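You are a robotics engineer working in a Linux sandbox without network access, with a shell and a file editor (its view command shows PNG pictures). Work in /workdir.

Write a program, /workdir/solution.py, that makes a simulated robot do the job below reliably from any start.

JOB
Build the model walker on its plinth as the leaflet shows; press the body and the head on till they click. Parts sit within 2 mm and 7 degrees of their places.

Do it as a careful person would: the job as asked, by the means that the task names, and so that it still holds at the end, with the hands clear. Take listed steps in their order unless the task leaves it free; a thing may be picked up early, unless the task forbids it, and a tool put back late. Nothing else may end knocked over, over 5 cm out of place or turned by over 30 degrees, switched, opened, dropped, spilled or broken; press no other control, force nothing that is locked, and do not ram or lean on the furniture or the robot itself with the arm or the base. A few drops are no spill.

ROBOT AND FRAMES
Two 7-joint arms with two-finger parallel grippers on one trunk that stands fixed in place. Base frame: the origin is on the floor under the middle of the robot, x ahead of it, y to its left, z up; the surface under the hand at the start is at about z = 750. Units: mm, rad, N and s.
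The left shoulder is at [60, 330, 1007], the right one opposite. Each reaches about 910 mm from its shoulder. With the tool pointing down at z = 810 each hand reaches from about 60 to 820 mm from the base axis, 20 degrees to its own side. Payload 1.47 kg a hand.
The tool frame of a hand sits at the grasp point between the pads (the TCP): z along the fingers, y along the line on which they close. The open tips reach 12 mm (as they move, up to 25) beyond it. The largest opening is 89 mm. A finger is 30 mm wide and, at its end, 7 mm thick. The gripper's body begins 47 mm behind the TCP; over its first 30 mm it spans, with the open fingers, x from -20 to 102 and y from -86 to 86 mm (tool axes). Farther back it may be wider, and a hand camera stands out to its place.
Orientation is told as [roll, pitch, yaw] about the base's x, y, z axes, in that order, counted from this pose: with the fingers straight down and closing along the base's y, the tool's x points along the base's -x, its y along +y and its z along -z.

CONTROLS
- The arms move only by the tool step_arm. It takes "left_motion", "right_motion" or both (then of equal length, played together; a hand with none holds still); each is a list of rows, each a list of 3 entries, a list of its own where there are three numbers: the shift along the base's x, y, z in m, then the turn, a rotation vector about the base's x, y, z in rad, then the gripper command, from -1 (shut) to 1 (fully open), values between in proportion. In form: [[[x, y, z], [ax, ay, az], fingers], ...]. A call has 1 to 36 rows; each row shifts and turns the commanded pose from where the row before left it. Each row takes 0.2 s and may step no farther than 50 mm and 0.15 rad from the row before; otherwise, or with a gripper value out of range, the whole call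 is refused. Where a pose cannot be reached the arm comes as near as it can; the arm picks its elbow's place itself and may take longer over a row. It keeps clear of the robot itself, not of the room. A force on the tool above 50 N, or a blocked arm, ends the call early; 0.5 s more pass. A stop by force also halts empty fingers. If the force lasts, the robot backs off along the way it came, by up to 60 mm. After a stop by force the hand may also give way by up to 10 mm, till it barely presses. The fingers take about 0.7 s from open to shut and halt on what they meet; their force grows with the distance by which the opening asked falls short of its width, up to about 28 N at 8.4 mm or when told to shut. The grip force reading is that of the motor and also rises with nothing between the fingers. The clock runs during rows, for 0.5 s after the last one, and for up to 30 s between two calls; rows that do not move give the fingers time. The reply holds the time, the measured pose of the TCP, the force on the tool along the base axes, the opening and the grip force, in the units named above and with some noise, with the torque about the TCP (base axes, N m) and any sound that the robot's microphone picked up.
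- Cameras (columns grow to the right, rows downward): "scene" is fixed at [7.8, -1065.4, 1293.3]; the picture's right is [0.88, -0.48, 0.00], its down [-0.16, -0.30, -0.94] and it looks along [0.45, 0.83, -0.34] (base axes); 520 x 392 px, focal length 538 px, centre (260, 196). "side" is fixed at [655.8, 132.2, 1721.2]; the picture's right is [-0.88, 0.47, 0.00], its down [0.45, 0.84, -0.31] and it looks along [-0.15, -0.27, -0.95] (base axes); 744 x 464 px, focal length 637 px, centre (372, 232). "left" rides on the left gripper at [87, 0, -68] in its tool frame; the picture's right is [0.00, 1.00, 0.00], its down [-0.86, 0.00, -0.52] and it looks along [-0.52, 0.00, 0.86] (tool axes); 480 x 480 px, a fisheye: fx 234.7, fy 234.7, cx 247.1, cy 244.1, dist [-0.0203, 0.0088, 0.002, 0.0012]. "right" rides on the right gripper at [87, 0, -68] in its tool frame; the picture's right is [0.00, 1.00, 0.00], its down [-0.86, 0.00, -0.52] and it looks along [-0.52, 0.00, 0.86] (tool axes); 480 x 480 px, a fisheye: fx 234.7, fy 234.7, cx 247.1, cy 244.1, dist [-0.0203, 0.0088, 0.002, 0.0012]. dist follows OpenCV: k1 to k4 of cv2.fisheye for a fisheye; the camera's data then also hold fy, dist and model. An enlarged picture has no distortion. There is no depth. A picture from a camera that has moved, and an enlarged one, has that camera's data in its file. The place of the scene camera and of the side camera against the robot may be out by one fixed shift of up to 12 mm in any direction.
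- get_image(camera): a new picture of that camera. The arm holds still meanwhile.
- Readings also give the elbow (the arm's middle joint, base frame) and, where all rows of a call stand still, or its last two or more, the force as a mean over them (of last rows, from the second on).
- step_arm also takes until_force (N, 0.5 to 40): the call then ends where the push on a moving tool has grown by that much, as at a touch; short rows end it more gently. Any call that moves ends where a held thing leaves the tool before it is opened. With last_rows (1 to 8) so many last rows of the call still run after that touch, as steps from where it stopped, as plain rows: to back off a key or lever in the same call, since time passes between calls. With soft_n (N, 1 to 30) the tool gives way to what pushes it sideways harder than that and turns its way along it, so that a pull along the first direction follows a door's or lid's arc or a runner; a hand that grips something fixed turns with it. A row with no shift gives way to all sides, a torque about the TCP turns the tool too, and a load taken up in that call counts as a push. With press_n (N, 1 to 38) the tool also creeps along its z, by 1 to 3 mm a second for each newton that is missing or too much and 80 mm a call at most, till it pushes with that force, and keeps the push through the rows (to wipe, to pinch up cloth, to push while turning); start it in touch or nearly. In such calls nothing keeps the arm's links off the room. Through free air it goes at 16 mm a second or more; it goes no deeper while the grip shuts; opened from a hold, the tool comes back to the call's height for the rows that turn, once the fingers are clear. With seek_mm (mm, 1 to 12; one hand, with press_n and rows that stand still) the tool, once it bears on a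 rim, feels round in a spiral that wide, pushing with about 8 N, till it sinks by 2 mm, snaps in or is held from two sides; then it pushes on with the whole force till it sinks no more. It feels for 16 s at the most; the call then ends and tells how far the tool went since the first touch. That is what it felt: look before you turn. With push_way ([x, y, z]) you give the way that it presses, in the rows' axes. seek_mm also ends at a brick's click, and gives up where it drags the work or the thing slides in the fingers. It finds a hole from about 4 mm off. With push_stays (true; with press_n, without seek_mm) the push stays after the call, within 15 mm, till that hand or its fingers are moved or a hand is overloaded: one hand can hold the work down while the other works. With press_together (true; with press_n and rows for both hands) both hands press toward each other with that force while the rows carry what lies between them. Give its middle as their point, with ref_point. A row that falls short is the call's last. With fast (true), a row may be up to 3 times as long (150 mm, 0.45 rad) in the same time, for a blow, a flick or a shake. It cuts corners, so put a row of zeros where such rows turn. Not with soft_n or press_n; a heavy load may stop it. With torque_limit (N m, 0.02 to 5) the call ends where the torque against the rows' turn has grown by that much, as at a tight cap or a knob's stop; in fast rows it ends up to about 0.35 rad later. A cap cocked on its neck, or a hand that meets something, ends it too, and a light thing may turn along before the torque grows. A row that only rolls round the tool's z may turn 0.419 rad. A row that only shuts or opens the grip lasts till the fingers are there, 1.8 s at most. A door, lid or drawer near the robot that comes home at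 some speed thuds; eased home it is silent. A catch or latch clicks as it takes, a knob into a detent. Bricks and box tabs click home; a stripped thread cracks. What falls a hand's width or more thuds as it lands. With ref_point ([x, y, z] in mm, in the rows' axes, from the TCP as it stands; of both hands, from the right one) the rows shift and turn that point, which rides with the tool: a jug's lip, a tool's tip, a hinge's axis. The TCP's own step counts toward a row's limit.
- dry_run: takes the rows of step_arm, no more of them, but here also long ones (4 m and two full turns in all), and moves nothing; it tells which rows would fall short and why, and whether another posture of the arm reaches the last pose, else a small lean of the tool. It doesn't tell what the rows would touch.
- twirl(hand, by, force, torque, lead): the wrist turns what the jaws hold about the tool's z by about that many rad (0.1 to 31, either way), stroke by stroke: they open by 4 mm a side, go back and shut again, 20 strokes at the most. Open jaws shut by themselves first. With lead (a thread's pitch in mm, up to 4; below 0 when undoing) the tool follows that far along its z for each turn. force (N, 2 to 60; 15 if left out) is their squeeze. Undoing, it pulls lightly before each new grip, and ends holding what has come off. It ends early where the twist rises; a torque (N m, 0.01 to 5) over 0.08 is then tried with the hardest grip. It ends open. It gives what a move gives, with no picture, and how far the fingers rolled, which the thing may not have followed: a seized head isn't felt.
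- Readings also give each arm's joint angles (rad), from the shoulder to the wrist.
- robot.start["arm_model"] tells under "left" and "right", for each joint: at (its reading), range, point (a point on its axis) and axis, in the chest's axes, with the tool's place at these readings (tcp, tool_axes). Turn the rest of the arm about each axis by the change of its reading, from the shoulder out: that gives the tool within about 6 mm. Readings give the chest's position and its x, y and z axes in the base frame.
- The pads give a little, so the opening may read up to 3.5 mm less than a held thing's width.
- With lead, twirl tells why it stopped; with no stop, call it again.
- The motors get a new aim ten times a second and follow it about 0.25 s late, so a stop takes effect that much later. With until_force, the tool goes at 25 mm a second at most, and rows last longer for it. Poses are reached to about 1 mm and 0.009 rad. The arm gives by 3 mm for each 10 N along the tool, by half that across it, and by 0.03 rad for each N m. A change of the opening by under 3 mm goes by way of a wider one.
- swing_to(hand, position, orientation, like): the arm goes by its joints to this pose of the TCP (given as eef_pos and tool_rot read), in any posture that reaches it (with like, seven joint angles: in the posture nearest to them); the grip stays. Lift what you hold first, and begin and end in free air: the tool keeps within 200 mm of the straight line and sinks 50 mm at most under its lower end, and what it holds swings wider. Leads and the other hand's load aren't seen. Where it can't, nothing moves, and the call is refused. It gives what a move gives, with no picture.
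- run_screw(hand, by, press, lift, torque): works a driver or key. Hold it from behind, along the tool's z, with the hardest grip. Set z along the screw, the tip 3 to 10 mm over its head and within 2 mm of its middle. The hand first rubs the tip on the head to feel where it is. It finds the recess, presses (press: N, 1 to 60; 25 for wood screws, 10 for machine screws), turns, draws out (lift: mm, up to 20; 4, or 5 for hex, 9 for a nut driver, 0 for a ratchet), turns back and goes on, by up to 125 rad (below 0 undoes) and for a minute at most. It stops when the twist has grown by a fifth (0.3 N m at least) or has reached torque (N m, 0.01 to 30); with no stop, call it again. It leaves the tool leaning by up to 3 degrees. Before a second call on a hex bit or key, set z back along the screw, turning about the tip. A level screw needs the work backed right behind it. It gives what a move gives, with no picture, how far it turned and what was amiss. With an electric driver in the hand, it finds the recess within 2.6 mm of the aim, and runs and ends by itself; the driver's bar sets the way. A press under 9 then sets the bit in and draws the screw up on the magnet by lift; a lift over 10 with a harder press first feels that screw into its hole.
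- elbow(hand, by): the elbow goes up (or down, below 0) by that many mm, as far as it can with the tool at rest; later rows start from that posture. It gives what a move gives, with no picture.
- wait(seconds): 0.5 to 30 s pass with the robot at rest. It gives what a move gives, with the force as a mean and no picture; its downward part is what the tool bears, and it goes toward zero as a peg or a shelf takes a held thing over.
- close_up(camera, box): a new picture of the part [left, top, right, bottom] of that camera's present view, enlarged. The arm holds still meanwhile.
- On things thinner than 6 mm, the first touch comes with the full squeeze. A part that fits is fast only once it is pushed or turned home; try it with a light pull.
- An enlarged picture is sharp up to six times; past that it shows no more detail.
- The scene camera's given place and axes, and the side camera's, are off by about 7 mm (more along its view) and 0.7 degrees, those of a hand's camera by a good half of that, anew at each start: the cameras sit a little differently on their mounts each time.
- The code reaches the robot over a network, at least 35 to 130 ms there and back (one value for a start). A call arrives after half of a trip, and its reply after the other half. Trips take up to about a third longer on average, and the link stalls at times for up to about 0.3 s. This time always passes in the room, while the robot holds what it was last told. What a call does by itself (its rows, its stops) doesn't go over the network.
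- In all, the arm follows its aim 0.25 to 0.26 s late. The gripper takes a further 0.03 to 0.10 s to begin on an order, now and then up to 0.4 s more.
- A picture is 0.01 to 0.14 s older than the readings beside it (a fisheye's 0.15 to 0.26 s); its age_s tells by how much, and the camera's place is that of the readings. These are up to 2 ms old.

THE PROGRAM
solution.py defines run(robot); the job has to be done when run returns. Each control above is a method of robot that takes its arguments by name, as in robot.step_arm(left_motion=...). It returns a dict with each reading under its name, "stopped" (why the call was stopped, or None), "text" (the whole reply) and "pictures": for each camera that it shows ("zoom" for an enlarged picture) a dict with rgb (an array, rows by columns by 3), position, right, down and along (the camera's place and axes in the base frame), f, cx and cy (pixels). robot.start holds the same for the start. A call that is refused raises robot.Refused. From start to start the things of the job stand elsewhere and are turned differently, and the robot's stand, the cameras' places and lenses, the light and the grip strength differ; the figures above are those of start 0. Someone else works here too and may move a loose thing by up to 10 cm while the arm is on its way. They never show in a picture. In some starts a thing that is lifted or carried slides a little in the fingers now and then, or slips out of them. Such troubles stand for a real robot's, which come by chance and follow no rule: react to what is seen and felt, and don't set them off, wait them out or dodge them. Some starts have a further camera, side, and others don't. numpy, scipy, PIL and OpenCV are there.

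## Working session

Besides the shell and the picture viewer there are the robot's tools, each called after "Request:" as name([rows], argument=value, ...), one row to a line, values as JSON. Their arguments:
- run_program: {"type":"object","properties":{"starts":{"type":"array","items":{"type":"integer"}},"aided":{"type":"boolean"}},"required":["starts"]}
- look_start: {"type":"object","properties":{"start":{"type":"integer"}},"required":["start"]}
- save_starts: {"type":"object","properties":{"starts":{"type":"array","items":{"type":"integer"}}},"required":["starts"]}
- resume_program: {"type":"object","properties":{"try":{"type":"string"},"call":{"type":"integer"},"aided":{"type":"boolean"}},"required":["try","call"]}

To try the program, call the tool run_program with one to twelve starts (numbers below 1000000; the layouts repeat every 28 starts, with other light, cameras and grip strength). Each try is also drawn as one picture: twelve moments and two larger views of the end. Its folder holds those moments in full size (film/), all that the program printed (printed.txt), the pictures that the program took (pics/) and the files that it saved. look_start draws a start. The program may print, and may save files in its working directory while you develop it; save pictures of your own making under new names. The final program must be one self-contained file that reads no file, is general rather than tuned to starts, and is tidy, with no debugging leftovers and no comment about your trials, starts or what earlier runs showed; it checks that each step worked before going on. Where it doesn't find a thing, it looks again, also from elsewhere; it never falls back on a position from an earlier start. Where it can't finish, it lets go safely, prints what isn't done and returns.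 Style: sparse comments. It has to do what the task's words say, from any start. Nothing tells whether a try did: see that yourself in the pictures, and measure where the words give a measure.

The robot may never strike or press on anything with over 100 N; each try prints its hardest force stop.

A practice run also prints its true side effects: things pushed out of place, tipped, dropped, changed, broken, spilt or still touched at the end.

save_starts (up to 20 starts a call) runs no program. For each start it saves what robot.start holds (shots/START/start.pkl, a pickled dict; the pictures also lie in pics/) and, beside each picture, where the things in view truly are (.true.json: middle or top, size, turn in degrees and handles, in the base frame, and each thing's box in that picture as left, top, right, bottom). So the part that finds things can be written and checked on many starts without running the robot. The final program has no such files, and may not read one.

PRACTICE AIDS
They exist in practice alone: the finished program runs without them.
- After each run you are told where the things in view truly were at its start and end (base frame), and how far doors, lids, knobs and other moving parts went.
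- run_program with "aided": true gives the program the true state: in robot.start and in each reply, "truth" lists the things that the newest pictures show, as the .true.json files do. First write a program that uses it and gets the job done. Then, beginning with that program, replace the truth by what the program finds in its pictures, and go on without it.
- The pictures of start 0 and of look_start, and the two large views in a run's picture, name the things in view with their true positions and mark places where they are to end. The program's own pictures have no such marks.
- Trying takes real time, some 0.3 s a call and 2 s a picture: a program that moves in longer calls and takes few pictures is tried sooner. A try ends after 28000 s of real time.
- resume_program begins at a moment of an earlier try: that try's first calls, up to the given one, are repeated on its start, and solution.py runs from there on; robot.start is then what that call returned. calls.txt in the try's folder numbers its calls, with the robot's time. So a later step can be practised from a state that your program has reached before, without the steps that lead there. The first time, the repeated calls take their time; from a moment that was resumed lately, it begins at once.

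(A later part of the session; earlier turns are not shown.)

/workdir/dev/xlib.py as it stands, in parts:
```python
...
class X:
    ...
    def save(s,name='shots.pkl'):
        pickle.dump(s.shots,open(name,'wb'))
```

```bash
cd /workdir && cat src/b_parts.py; sed -n 222,256p src/l_build.py; sed -n 322,405p src/l_build.py
```

```text
# ---------------------------------------------------------------- the parts
# Each part's origin is the middle of its underside; its front faces -y.

def socket(x, y, at=(0, 0, 0)):
    return PLAIN, box(x, y, (-.05, 1)) + at


def arm_solids(side):
    return [(TEAL, box(9, 12, (28.6, 50.6), 1.7)),
            (GREY, box(5.7, 5.8, (14, 30))),
            (YELLOW, box(9, (-20.1, 11), (0, 15.4), 1.4)),
            (GREY, peg(4, 4, 8.5, 20.1, 2, 1.5)[:, ::-1] * (side, 1, 1) + (0, 0, 39.6)),
            (PLAIN, box((-side * 9.3, -side * 8), 10.1, (40.7, 46.6)))]


SHAPES = dict(
    plinth=Shape([(GREY, box(58, 42, (0, 18), 1)),
                  (CLAY, box(55, 39, (17, 18.1))),
                  *[(GREY, peg(5, 8, 17.5, 28.1, 2, 1.5) + (x, 0, 0)) for x in (-15, 15)],
                  (TEAL, box((36, 52), (14, 30), (17, 32.2), .9)),
                  (RED, box((-52, -38), (18, 32), (17, 28.2), .9)),
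                  (PLAIN, box(28, (-42.3, -41), (4.1, 14.5)))], 2.5),
    leg=Shape([(YELLOW, box(11.5, (-14, 16), (0, 13.8))),
               (GREY, np.vstack([box(11.5, (-14, -14), (0, 13.5)), box(11.5, (-26.2, -26.2), (0, 4))])),
               (YELLOW, box(8.5, (-10, 9), (13, 36.1), 1.3)),
               (TEAL, box(5.4, (-10.7, -9), (18.3, 33.9))),
               (GREY, rod(0, (0, -1.1, 39), 6.45, (-10, 10))),
               (GREY, box(7, 8.1, (42.2, 58.3), .9)),
               (GREY, peg(4.5, 4.5, 58, 67.4, 2, 1.5)),
               socket(5.2, 8.2)]),
    hip=Shape([(GREY, box(24.5, 13, (0, 17.9))),
               (GREY, rod(2, (0, 0, 0), 12.1, (17.5, 21.05))),
               (GREY, peg(6, 6, 20.5, 31.1, 2, 1.5)),
               (RED, np.vstack([box(8, (-17, -12.5), (10, 17)), box(3.7, (-17, -12.5), (.1, .1))])),
               socket(4.7, 4.7, (-15, 0, 0)), socket(4.7, 4.7, (15, 0, 0))]),
    body=Shape([(YELLOW, box(25, 17, (0, 42))),
                (GREY, rod(2, (0, -1, 0), 9, (41.5, 44.2))),
                (GREY, peg(4.5, 4.5, 44, 52.3, 2, 1.5) + (0, -1, 0)),
                (TEAL, np.vstack([box(23.1, (-17, -17), (10, 41.2)), box(18.1, (-24.1, -24.1), (18, 35.2))])),
                (GREY, np.vstack([box(7, (20.8, 23.8), (8, 31.2)), box(5, (21.6, 23), (34.2, 34.2))])),
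                (GREY, box(1.8, (16.5, 21.3), (8, 34.2))),
                (PLAIN, box(25.05, (-5.2, 3.2), (26.3, 34.7))),
                (PLAIN, box(22, (-17.3, -16), (2.5, 8.1))),
                socket(6.1, 6.1, (0, -1, 0))]),
    engine=Shape([(RED, box(17, 10.5, (0, 34.1))),
                  *[(GREY, rod(2, (x, 2.5, 0), r, span)) for x in (-9, 9)
                    for r, span in ((3.9, (33.5, 44.7)), (4.76, (44.7, 47.2)))],
                  (PLAIN, box(3.3, (-10.55, -7.7), (-.05, 28.5))),
                  (PLAIN, box(7.35, (-7.7, -4.1), (-.05, 1))),
                  *[(GREY, box(12, (9.5, 10.9), (z - 1.3, z + 1.3))) for z in (8.3, 13.3, 18.3, 23.3)]]),
    claw=Shape(arm_solids(1) + [
        (GREY, np.vstack([box((3 * s, 9 * s), (-19.5, -29.2), (1.3, 13.4)),
                          box((3 * s, 3.1 * s), (-37.2, -37.2), (1.3, 13.4))])) for s in (-1, 1)]),
    drill=Shape(arm_solids(-1) + [
        (STEEL, np.vstack([disc(1, (0, -20.1, 7.4), 8.1), disc(1, (0, -40.3, 7.4), .4)]))]),
    head=Shape([(YELLOW, box(11.8, 11.3, (0, 16.2))),
                (YELLOW, np.vstack([box(12, 11.5, (16.2, 16.2)), box(7.95, 7.95, (21.3, 21.3))])),
                (GREY, box(9.8, (-12.1, -10), (7.4, 13.6))),
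                (TEAL, box(8.4, (-12.7, -10), (8.9, 12.4))),
                socket(4.6, 4.6, (0, -.5, 0))], 1),
    board=Shape([(WHITE, box(240, 130, (0, 9)))], 8),
    leaflet=Shape([(WHITE, np.vstack([box(210, (0, 2), (0, 0)), box(210, (134, 136), (265, 265))]))], 8),
    stand=Shape([(WHITE, np.vstack([box(212, (-5, 193), (0, 0)), box(212, (129, 140), (267, 267))]))], 5))

# The leaflet's steps: a part's place on the plinth, its way in and how long that is, where it
# waits before it lines up, and the numbers of the parts that carry it (the plinth is 0).
Step = collections.namedtuple('Step', 'kind place way travel aside parents clicks')
STEPS = [Step('plinth', (0, 0, 0), -Z, 0, 0, (), False),
         Step('leg', (-15, 0, 18), -Z, 10, 0, (0,), False),
         Step('leg', (15, 0, 18), -Z, 10, 2 * X, (0,), False),
         Step('hip', (0, 0, 76.3), -Z, 9, 0, (1, 2), False),
         Step('body', (0, 1, 97.35), -Z, 10, 0, (3,), True),
         Step('engine', (0, 29.2, 103.35), -Z, 28, 3 * Y, (4,), False),
         Step('claw', (-34, 0, 88.25), X, 11, -2 * X, (4,), False),
         Step('drill', (34, 0, 88.25), -X, 11, 2 * X, (4,), False),
         Step('head', (0, .5, 141.55), -Z, 8, 0, (4,), True)]

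PARTS = dict.fromkeys(step.kind for step in STEPS[1:])
ARMS = (6, 7)
CATCH = 4.7     # how far short of its place a part rests before it has clicked
        whole = Thing(stage(room.model), room.model[0].pose)
        seen = track(whole, [hand.eye.look(*self.extent())], room.loose + held, (2, .01))
        if not confirmed(seen):
            raise Trouble('the model is not where it was')
        for number, thing in room.model.items():
            thing.pose = seen.pose @ pose(STEPS[number].place)

    def sway(self, hand, k, way):
        """How far an arm, on its way in, has pushed the body over."""
        body, foot = self.room.model[STEPS[k].parents[0]], self.room.model[0].centre
        view, others = hand.eye.look(body.centre, 2.2 * body.shape.radius + 20), self.room.besides(body) + [hand.load]

        def support(by):
            return (edge_support(body.shape, turned(body.pose, np.cross(Z, way) * by / 100, foot), view, others) - .3).sum()

        return max(sorted(range(-3, 11), key=abs), key=support)

    def shortfall(self, k, point):
        """How far a point of a part on the model has yet to go along the part's way in."""
        place = self.place_of(k)
        return (apply(place, point) - apply(self.room.model[k].pose, point)) @ place[:3, :3] @ STEPS[k].way

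    def seated(self, k):
        """Whether a part is home, as far as a picture tells."""
        thing = self.room.model[k]
        far, turn = gap(thing.pose, self.place_of(k), thing.shape.centre)
        return (self.shortfall(k, thing.shape.centre) < 2.5 and far < 4 and turn < .125
                and (k in self.clicked or not STEPS[k].clicks))

    def snug(self, k):
        """Whether an arm is right home. It hangs from its peg, so its lean tells as much as the gap at its shoulder."""
        lean = -self.room.model[k].pose[:3, 2] @ self.place_of(k)[:3, :3] @ STEPS[k].way
        return self.shortfall(k, SHOULDER) + 30 * lean < 4.1

    def arm_lost(self, hand):
    def insert(self, hand, k, offsets):
        """Lines the held part up by way of some offsets, pushes it home, lets go and checks it."""
        thing, lined = hand.load, self.way_in(k)[1]
        across = (self.place_of(k)[:3, :3] @ arc(Z, STEPS[k].way)).T[:2]
        try:
            for miss in (0 * X, *across, *-across, None):
                for offset in offsets:
                    self.aim(hand, k, offset)
                if self.push_home(hand, k):
                    break
                if miss is None:
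                    raise Trouble(f'the {thing.kind} does not go in')
                self.withdraw(hand, k)
                offsets = [lined + miss]
        except Trouble:
            if hand.load:
                hand.step(self.withdraw(hand, k), speed=40)
            raise
        self.release(hand, k)
        self.check_seat(hand, k)

    def check_seat(self, hand, k):
        thing = self.room.model[k]
        self.sight_parents(hand, k)
        seen = track(thing, [hand.eye.look(thing.centre, 2.2 * thing.shape.radius + 20)], self.room.besides(thing))
        if not confirmed(seen) and not unmoved(thing, seen, 4):
            self.room.remove(thing)
            raise Trouble(f'the {thing.kind} is not seen on the model')
        thing.pose = seen.pose

    def attach(self, k):
        hand = self.bring(k)
        self.clicked.discard(k)
        _, lined, waiting, above = self.way_in(k)
        hand.travel(shifted(self.place_of(k), above) @ hand.hold.tool)
        self.insert(hand, k, [waiting, lined])
        if k == ARMS[-1]:
            self.nudge(ARMS)
            self.snug_arms()

    def nudge(self, numbers):
        """Pushes the shoulders of arms home with the edge of a finger, no deeper than it takes."""
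        model, width = self.room.model, 40
        ways = {k: model[0].pose[:3, :3] @ STEPS[k].way for k in numbers if k in model}

        def contact(k):
            return self.place_of(k) @ pose(35 * Z - 24.5 * STEPS[k].way)

        turns = [rot(X * lean) @ rot(Z * yaw) @ DOWN for lean in (0, -.3, .3, -.55, .55) for yaw in (0, math.pi)]
        families = [[Hold(pose(R @ (0, side * (width / 2 + 6), -tip_reach(width)), R), width, .1 * side * R[2, 1])]
                    for R in turns for side in (-1, 1)]
        found = ways and best_hold(self.hands, [Site(self.room, model[k], contact(k), [-12 * ways[k]]) for k in ways], families)
        if not found:
            return
        _, hand, hold = found
        above = backed(pose(middle_of([contact(k)[:3, 3] for k in ARMS]), contact(min(ways))[:3, :3]) @ hold.tool, HOVER + 10)
        self.use(hand).travel(above)
        hand.grip(width)
        self.sight_parents(hand, min(ways))
        for k, way in ways.items():
            tool = contact(k) @ hold.tool
            beside = shifted(tool, -12 * way)
            hand.move(backed(beside, HOVER - 10))
            hand.probe(beside, 25)
            if (beside - hand.pose)[:3, 3] @ tool[:3, 2] < 7:
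                hand.probe(shifted(tool, -5 * way), 10, 4)
                for share in (.7, 1, 1):
                    left = (contact(k) - hand.pose @ inv(hold.tool))[:3, 3] @ way - self.stop_short[k]
                    if left > .2:
                        hand.step(way * share * min(left, 6), speed=3, rest=2)
                hand.step(-4 * way, speed=4, rest=0)
            hand.move(shifted(backed(hand.pose, HOVER - 10), -8 * way))
        hand.move(above)
        for k in sorted(set(ARMS) & set(model)):
            model[k].pose = self.place_of(k)
            self.check_seat(hand, k)
        for k in ways:
            self.stop_short[k] += .2 if self.snug(k) else -.4

    def snug_arms(self):
        """The arms are a loose fit: any jolt, even from nudging the other one, may work them out a little."""
        for _ in range(8):
            self.nudge([k for k in ARMS if k in self.room.model and not self.snug(k)])
```

```bash
cd /workdir && python - <<'EOF'
from PIL import Image
import glob
ims=[]
for s in range(200,212):
    fs=sorted(glob.glob(f'runs/055_start{s}/pics/*_zoom.png'))
    ims.append(Image.open(fs[-1]).convert('RGB').resize((400,400)))
W=Image.new('RGB',(1600,1200))
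for i,im in enumerate(ims): W.paste(im,((i%4)*400,(i//4)*400))
W.save('/tmp/last055.png')
EOF
```

```text
(no output)
```

View /tmp/last055.png

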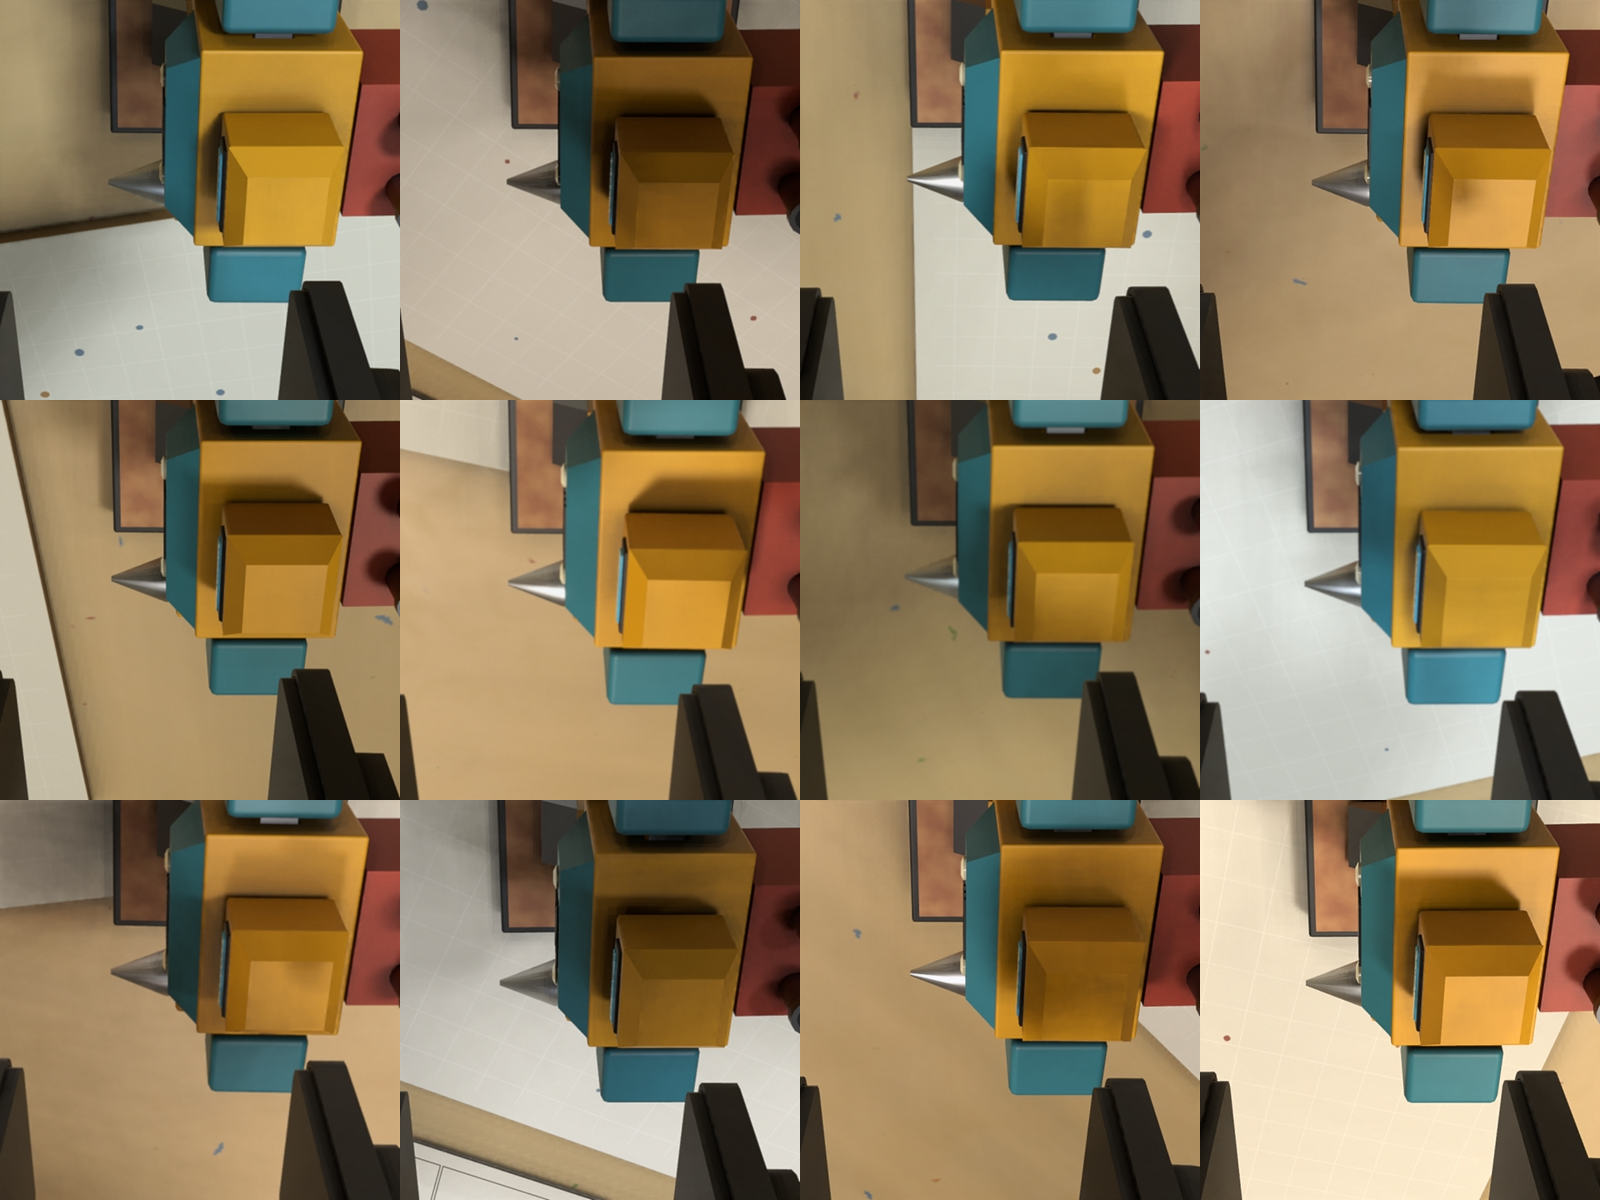

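Request:
run_program(starts=[212,213,214,215,216,217,218,219,220,221,222,223], aided=false)

```text
start 212: the program ran to its end; ended at 574 s after 341 calls; force stops 0; side effects: none; picture: runs/056_start212/film.png
truly, at the start (base frame, mm): display plinth middle [584.0, -10.0, 775.0], turned -19.0 degrees; walker leg middle [438.0, -132.0, 783.0], turned 161.0 degrees; walker leg middle [646.0, -180.0, 792.0], turned 124.0 degrees; walker hip block middle [593.0, 103.0, 774.0], turned 134.0 degrees; engine pack middle [778.0, 131.0, 782.0], turned 22.0 degrees; claw arm middle [570.0, 273.0, 761.0], turned 78.0 degrees; drill arm middle [505.0, 152.0, 775.0], turned -160.0 degrees; walker body middle [773.0, -170.0, 785.0], turned 148.0 degrees; walker head middle [693.0, -237.0, 769.0], turned -155.0 degrees; cream project board middle [653.0, -4.0, 754.0], turned -90.0 degrees
truly, at the end (base frame, mm): display plinth middle [584.0, -10.0, 775.0], turned -19.0 degrees; walker leg middle [596.0, -19.0, 810.0], turned -19.0 degrees; walker leg middle [568.0, -10.0, 810.0], turned -19.0 degrees; walker hip block middle [583.0, -11.0, 850.0], turned -19.0 degrees; engine pack middle [593.0, 18.0, 885.0], turned -19.0 degrees; claw arm middle [552.0, -12.0, 871.0], turned -19.0 degrees; drill arm middle [607.0, -32.0, 871.0], turned -19.0 degrees; walker body middle [584.0, -9.0, 882.0], turned -19.0 degrees; walker head middle [584.0, -9.0, 911.0], turned -19.0 degrees
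The walker is built.

start 213: the program ran to its end; ended at 592 s after 353 calls; force stops 0; side effects: none; picture: runs/056_start213/film.png
truly, at the start (base frame, mm): display plinth middle [494.0, 47.0, 775.0], turned -45.0 degrees; walker leg middle [377.0, -123.0, 783.0], turned 14.0 degrees; walker leg middle [351.0, 219.0, 783.0], turned 114.0 degrees; walker hip block middle [613.0, 42.0, 774.0], turned -79.0 degrees; engine pack middle [659.0, 225.0, 782.0], turned 170.0 degrees; claw arm middle [566.0, 346.0, 775.0], turned -36.0 degrees; drill arm middle [451.0, -238.0, 775.0], turned 65.0 degrees; walker body middle [611.0, -164.0, 785.0], turned -30.0 degrees; walker head middle [679.0, 177.0, 769.0], turned 94.0 degrees; cream project board middle [605.0, 50.0, 754.0], turned -90.0 degrees
truly, at the end (base frame, mm): display plinth middle [524.0, -39.0, 775.0], turned -45.0 degrees; walker leg middle [510.0, -31.0, 810.0], turned -45.0 degrees; walker leg middle [531.0, -53.0, 810.0], turned -45.0 degrees; walker hip block middle [523.0, -40.0, 850.0], turned -45.0 degrees; engine pack middle [545.0, -18.0, 885.0], turned -45.0 degrees; claw arm middle [495.0, -26.0, 871.0], turned -45.0 degrees; drill arm middle [536.0, -69.0, 871.0], turned -45.0 degrees; walker body middle [525.0, -38.0, 882.0], turned -45.0 degrees; walker head middle [525.0, -38.0, 911.0], turned -46.0 degrees
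The walker is built.

start 214: the program ran to its end; ended at 652 s after 409 calls; force stops 0; side effects: none; picture: runs/056_start214/film.png
truly, at the start (base frame, mm): display plinth middle [647.0, -90.0, 775.0], turned -49.0 degrees; walker leg middle [462.0, -40.0, 761.0], turned 149.0 degrees; walker leg middle [655.0, -220.0, 792.0], turned 80.0 degrees; walker hip block middle [736.0, -298.0, 774.0], turned -19.0 degrees; engine pack middle [809.0, 51.0, 760.0], turned -69.0 degrees; claw arm middle [691.0, 120.0, 784.0], turned 65.0 degrees; drill arm middle [585.0, -372.0, 775.0], turned 148.0 degrees; walker body middle [656.0, -310.0, 785.0], turned 100.0 degrees; walker head middle [573.0, -203.0, 769.0], turned 56.0 degrees; cream project board middle [637.0, -91.0, 754.0], turned -93.0 degrees
truly, at the end (base frame, mm): display plinth middle [595.0, -3.0, 775.0], turned -49.0 degrees; walker leg middle [601.0, -18.0, 810.0], turned -49.0 degrees; walker leg middle [581.0, 5.0, 810.0], turned -49.0 degrees; walker hip block middle [593.0, -5.0, 850.0], turned -50.0 degrees; engine pack middle [617.0, 15.0, 885.0], turned -50.0 degrees; claw arm middle [566.0, 11.0, 871.0], turned -50.0 degrees; drill arm middle [604.0, -34.0, 871.0], turned -50.0 degrees; walker body middle [596.0, -3.0, 882.0], turned -50.0 degrees; walker head middle [595.0, -3.0, 911.0], turned -50.0 degrees
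The walker is built.

start 215: the program ran to its end; ended at 721 s after 464 calls; force stops 0; side effects: none; picture: runs/056_start215/film.png
truly, at the start (base frame, mm): display plinth middle [607.0, -153.0, 775.0], turned -92.0 degrees; walker leg middle [724.0, 77.0, 792.0], turned 31.0 degrees; walker leg middle [601.0, -36.0, 792.0], turned -98.0 degrees; walker hip block middle [500.0, -175.0, 772.0], turned -45.0 degrees; engine pack middle [627.0, 137.0, 773.0], turned -170.0 degrees; claw arm middle [525.0, -17.0, 784.0], turned 122.0 degrees; drill arm middle [604.0, -442.0, 775.0], turned -162.0 degrees; walker body middle [653.0, -321.0, 785.0], turned -75.0 degrees; walker head middle [592.0, -329.0, 769.0], turned -25.0 degrees; cream project board middle [642.0, -154.0, 754.0], turned -92.0 degrees
truly, at the end (base frame, mm): display plinth middle [440.0, 71.0, 766.0], turned -93.0 degrees; walker leg middle [434.0, 56.0, 801.0], turned -93.0 degrees; walker leg middle [436.0, 86.0, 801.0], turned -92.0 degrees; walker hip block middle [438.0, 71.0, 841.0], turned -93.0 degrees; engine pack middle [469.0, 70.0, 877.0], turned -93.0 degrees; claw arm middle [429.0, 101.0, 862.0], turned -93.0 degrees; drill arm middle [425.0, 42.0, 862.0], turned -93.0 degrees; walker body middle [441.0, 71.0, 873.0], turned -93.0 degrees; walker head middle [441.0, 71.0, 902.0], turned -93.0 degrees
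Taking stock, as the fingers did not close on the engine as planned.
Taking stock, as the claw is not seen on the model.
The walker is built.

start 216: the program ran to its end; ended at 562 s after 360 calls; force stops 0; side effects: none; picture: runs/056_start216/film.png
truly, at the start (base frame, mm): display plinth middle [484.0, 44.0, 775.0], turned -35.0 degrees; walker leg middle [476.0, -73.0, 792.0], turned -153.0 degrees; walker leg middle [436.0, -244.0, 783.0], turned 50.0 degrees; walker hip block middle [498.0, -183.0, 774.0], turned -128.0 degrees; engine pack middle [598.0, 175.0, 782.0], turned 173.0 degrees; claw arm middle [730.0, 176.0, 784.0], turned 31.0 degrees; drill arm middle [676.0, -117.0, 784.0], turned 23.0 degrees; walker body middle [623.0, 62.0, 785.0], turned 114.0 degrees; walker head middle [724.0, 120.0, 769.0], turned 5.0 degrees; cream project board middle [605.0, -29.0, 754.0], turned -93.0 degrees
truly, at the end (base frame, mm): display plinth middle [404.0, 45.0, 766.0], turned -35.0 degrees; walker leg middle [389.0, 49.0, 801.0], turned -35.0 degrees; walker leg middle [413.0, 32.0, 801.0], turned -35.0 degrees; walker hip block middle [403.0, 43.0, 841.0], turned -35.0 degrees; engine pack middle [421.0, 68.0, 876.0], turned -35.0 degrees; claw arm middle [373.0, 51.0, 862.0], turned -35.0 degrees; drill arm middle [421.0, 17.0, 862.0], turned -35.0 degrees; walker body middle [405.0, 45.0, 873.0], turned -35.0 degrees; walker head middle [404.0, 45.0, 902.0], turned -34.0 degrees
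The walker is built.

start 217: the program ran to its end; ended at 879 s after 511 calls; force stops 0; side effects: none; picture: runs/056_start217/film.png
truly, at the start (base frame, mm): display plinth middle [470.0, -119.0, 775.0], turned 174.0 degrees; walker leg middle [407.0, -51.0, 761.0], turned 65.0 degrees; walker leg middle [462.0, -231.0, 792.0], turned -148.0 degrees; walker hip block middle [514.0, -341.0, 772.0], turned -41.0 degrees; engine pack middle [709.0, 19.0, 782.0], turned -6.0 degrees; claw arm middle [579.0, 33.0, 784.0], turned -63.0 degrees; drill arm middle [626.0, -252.0, 784.0], turned -157.0 degrees; walker body middle [647.0, 116.0, 785.0], turned 102.0 degrees; walker head middle [573.0, -282.0, 769.0], turned -138.0 degrees; cream project board middle [585.0, -90.0, 754.0], turned -90.0 degrees
truly, at the end (base frame, mm): display plinth middle [523.0, -87.0, 775.0], turned 174.0 degrees; walker leg middle [539.0, -83.0, 810.0], turned 174.0 degrees; walker leg middle [509.0, -80.0, 810.0], turned 174.0 degrees; walker hip block middle [523.0, -84.0, 850.0], turned 174.0 degrees; engine pack middle [520.0, -115.0, 885.0], turned 173.0 degrees; claw arm middle [554.0, -77.0, 871.0], turned 174.0 degrees; drill arm middle [496.0, -70.0, 871.0], turned 173.0 degrees; walker body middle [523.0, -87.0, 882.0], turned 173.0 degrees; walker head middle [523.0, -87.0, 911.0], turned 173.0 degrees
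Taking stock, as the leg has left the fingers.
Taking stock, as the leg has left the fingers.
The walker is built.

start 218: the program ran to its end; ended at 596 s after 353 calls; force stops 0; side effects: none; picture: runs/056_start218/film.png
truly, at the start (base frame, mm): display plinth middle [524.0, -108.0, 775.0], turned -15.0 degrees; walker leg middle [685.0, 128.0, 792.0], turned 76.0 degrees; walker leg middle [692.0, -150.0, 792.0], turned -34.0 degrees; walker hip block middle [499.0, -415.0, 765.0], turned -55.0 degrees; engine pack middle [571.0, 217.0, 773.0], turned -132.0 degrees; claw arm middle [389.0, 187.0, 775.0], turned -176.0 degrees; drill arm middle [708.0, -32.0, 784.0], turned -77.0 degrees; walker body middle [712.0, -224.0, 785.0], turned 168.0 degrees; walker head middle [601.0, 134.0, 769.0], turned -92.0 degrees; cream project board middle [605.0, -100.0, 754.0], turned -90.0 degrees
truly, at the end (base frame, mm): display plinth middle [524.0, -108.0, 775.0], turned -15.0 degrees; walker leg middle [508.0, -109.0, 810.0], turned -15.0 degrees; walker leg middle [538.0, -117.0, 810.0], turned -16.0 degrees; walker hip block middle [524.0, -110.0, 850.0], turned -15.0 degrees; engine pack middle [532.0, -80.0, 885.0], turned -16.0 degrees; claw arm middle [492.0, -112.0, 871.0], turned -15.0 degrees; drill arm middle [549.0, -128.0, 871.0], turned -16.0 degrees; walker body middle [525.0, -107.0, 882.0], turned -16.0 degrees; walker head middle [524.0, -107.0, 911.0], turned -16.0 degrees
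The walker is built.

start 219: the program ran to its end; ended at 761 s after 475 calls; force stops 0; side effects: none; picture: runs/056_start219/film.png
truly, at the start (base frame, mm): display plinth middle [397.0, -216.0, 766.0], turned -88.0 degrees; walker leg middle [672.0, 92.0, 792.0], turned 106.0 degrees; walker leg middle [527.0, -88.0, 792.0], turned 23.0 degrees; walker hip block middle [564.0, -274.0, 774.0], turned -75.0 degrees; engine pack middle [531.0, -159.0, 782.0], turned 52.0 degrees; claw arm middle [704.0, -208.0, 784.0], turned 103.0 degrees; drill arm middle [705.0, -348.0, 784.0], turned -34.0 degrees; walker body middle [540.0, -15.0, 785.0], turned -66.0 degrees; walker head middle [472.0, -332.0, 766.0], turned -134.0 degrees; cream project board middle [616.0, -133.0, 754.0], turned -91.0 degrees; leaflet middle [871.0, -159.0, 883.0], turned -89.0 degrees
truly, at the end (base frame, mm): display plinth middle [396.0, -216.0, 766.0], turned -88.0 degrees; walker leg middle [391.0, -201.0, 801.0], turned -88.0 degrees; walker leg middle [392.0, -231.0, 801.0], turned -88.0 degrees; walker hip block middle [395.0, -216.0, 841.0], turned -88.0 degrees; engine pack middle [426.0, -214.0, 876.0], turned -87.0 degrees; claw arm middle [383.0, -187.0, 862.0], turned -88.0 degrees; drill arm middle [384.0, -246.0, 862.0], turned -88.0 degrees; walker body middle [398.0, -216.0, 873.0], turned -87.0 degrees; walker head middle [397.0, -216.0, 902.0], turned -87.0 degrees
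Taking stock, as the head has left the fingers.
The walker is built.

start 220: the program ran to its end; ended at 592 s after 374 calls; force stops 0; side effects: none; picture: runs/056_start220/film.png
truly, at the start (base frame, mm): display plinth middle [472.0, 158.0, 766.0], turned 82.0 degrees; walker leg middle [710.0, -152.0, 792.0], turned -178.0 degrees; walker leg middle [633.0, -333.0, 792.0], turned -49.0 degrees; walker hip block middle [489.0, -177.0, 765.0], turned 110.0 degrees; engine pack middle [591.0, -163.0, 782.0], turned -31.0 degrees; claw arm middle [736.0, -85.0, 784.0], turned -22.0 degrees; drill arm middle [736.0, -282.0, 784.0], turned -140.0 degrees; walker body middle [418.0, -78.0, 776.0], turned 126.0 degrees; walker head middle [673.0, 24.0, 769.0], turned 86.0 degrees
truly, at the end (base frame, mm): display plinth middle [472.0, 158.0, 766.0], turned 82.0 degrees; walker leg middle [479.0, 172.0, 801.0], turned 82.0 degrees; walker leg middle [475.0, 142.0, 801.0], turned 82.0 degrees; walker hip block middle [474.0, 158.0, 841.0], turned 82.0 degrees; engine pack middle [443.0, 162.0, 876.0], turned 82.0 degrees; claw arm middle [480.0, 127.0, 862.0], turned 82.0 degrees; drill arm middle [489.0, 185.0, 862.0], turned 82.0 degrees; walker body middle [471.0, 158.0, 873.0], turned 82.0 degrees; walker head middle [471.0, 158.0, 902.0], turned 82.0 degrees
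The walker is built.

start 221: the program ran to its end; ended at 644 s after 398 calls; force stops 0; side effects: none; picture: runs/056_start221/film.png
truly, at the start (base frame, mm): display plinth middle [691.0, -148.0, 775.0], turned 9.0 degrees; walker leg middle [507.0, -139.0, 783.0], turned -178.0 degrees; walker leg middle [585.0, -42.0, 792.0], turned -148.0 degrees; walker hip block middle [649.0, -365.0, 765.0], turned 125.0 degrees; engine pack middle [698.0, 55.0, 782.0], turned -84.0 degrees; claw arm middle [536.0, 113.0, 775.0], turned -1.0 degrees; drill arm middle [735.0, -263.0, 784.0], turned 43.0 degrees; walker body middle [827.0, 156.0, 785.0], turned 119.0 degrees; walker head middle [703.0, -27.0, 769.0], turned 102.0 degrees; cream project board middle [705.0, -50.0, 754.0], turned -90.0 degrees
truly, at the end (base frame, mm): display plinth middle [464.0, -16.0, 766.0], turned 9.0 degrees; walker leg middle [480.0, -18.0, 801.0], turned 8.0 degrees; walker leg middle [450.0, -23.0, 801.0], turned 8.0 degrees; walker hip block middle [464.0, -17.0, 841.0], turned 8.0 degrees; engine pack middle [460.0, 14.0, 876.0], turned 8.0 degrees; claw arm middle [437.0, -32.0, 862.0], turned 8.0 degrees; drill arm middle [495.0, -24.0, 862.0], turned 8.0 degrees; walker body middle [464.0, -14.0, 873.0], turned 8.0 degrees; walker head middle [464.0, -15.0, 902.0], turned 7.0 degrees
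The walker is built.

start 222: the program ran to its end; ended at 639 s after 407 calls; force stops 0; side effects: none; picture: runs/056_start222/film.png
truly, at the start (base frame, mm): display plinth middle [510.0, -102.0, 773.0], turned -161.0 degrees; walker leg middle [718.0, -87.0, 792.0], turned 124.0 degrees; walker leg middle [776.0, -136.0, 792.0], turned 99.0 degrees; walker hip block middle [557.0, 11.0, 774.0], turned -6.0 degrees; engine pack middle [684.0, 88.0, 782.0], turned 48.0 degrees; claw arm middle [681.0, -256.0, 784.0], turned -169.0 degrees; drill arm middle [465.0, -203.0, 775.0], turned 154.0 degrees; walker body middle [509.0, -352.0, 780.0], turned -176.0 degrees; walker head middle [609.0, -231.0, 769.0], turned 131.0 degrees; cream project board middle [663.0, -111.0, 754.0], turned -90.0 degrees
truly, at the end (base frame, mm): display plinth middle [452.0, -77.0, 766.0], turned -161.0 degrees; walker leg middle [465.0, -68.0, 801.0], turned -161.0 degrees; walker leg middle [436.0, -77.0, 801.0], turned -161.0 degrees; walker hip block middle [451.0, -75.0, 841.0], turned -161.0 degrees; engine pack middle [462.0, -105.0, 876.0], turned -161.0 degrees; claw arm middle [475.0, -56.0, 862.0], turned -161.0 degrees; drill arm middle [420.0, -74.0, 862.0], turned -161.0 degrees; walker body middle [452.0, -78.0, 873.0], turned -161.0 degrees; walker head middle [452.0, -78.0, 902.0], turned -161.0 degrees
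The walker is built.

start 223: the program ran to its end; ended at 612 s after 392 calls; force stops 0; side effects: none; picture: runs/056_start223/film.png
truly, at the start (base frame, mm): display plinth middle [527.0, 19.0, 774.0], turned -94.0 degrees; walker leg middle [648.0, -61.0, 792.0], turned -169.0 degrees; walker leg middle [634.0, -132.0, 792.0], turned 23.0 degrees; walker hip block middle [593.0, -214.0, 774.0], turned 134.0 degrees; engine pack middle [596.0, 265.0, 779.0], turned -78.0 degrees; claw arm middle [487.0, -98.0, 774.0], turned 72.0 degrees; drill arm middle [647.0, -305.0, 775.0], turned 97.0 degrees; walker body middle [746.0, 213.0, 785.0], turned 44.0 degrees; walker head middle [726.0, -62.0, 769.0], turned -117.0 degrees
truly, at the end (base frame, mm): display plinth middle [452.0, 30.0, 766.0], turned -94.0 degrees; walker leg middle [448.0, 46.0, 801.0], turned -94.0 degrees; walker leg middle [446.0, 16.0, 801.0], turned -94.0 degrees; walker hip block middle [450.0, 31.0, 841.0], turned -94.0 degrees; engine pack middle [481.0, 29.0, 876.0], turned -94.0 degrees; claw arm middle [442.0, 61.0, 862.0], turned -94.0 degrees; drill arm middle [437.0, 2.0, 862.0], turned -94.0 degrees; walker body middle [453.0, 31.0, 873.0], turned -94.0 degrees; walker head middle [453.0, 31.0, 902.0], turned -94.0 degrees
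The walker is built.
```

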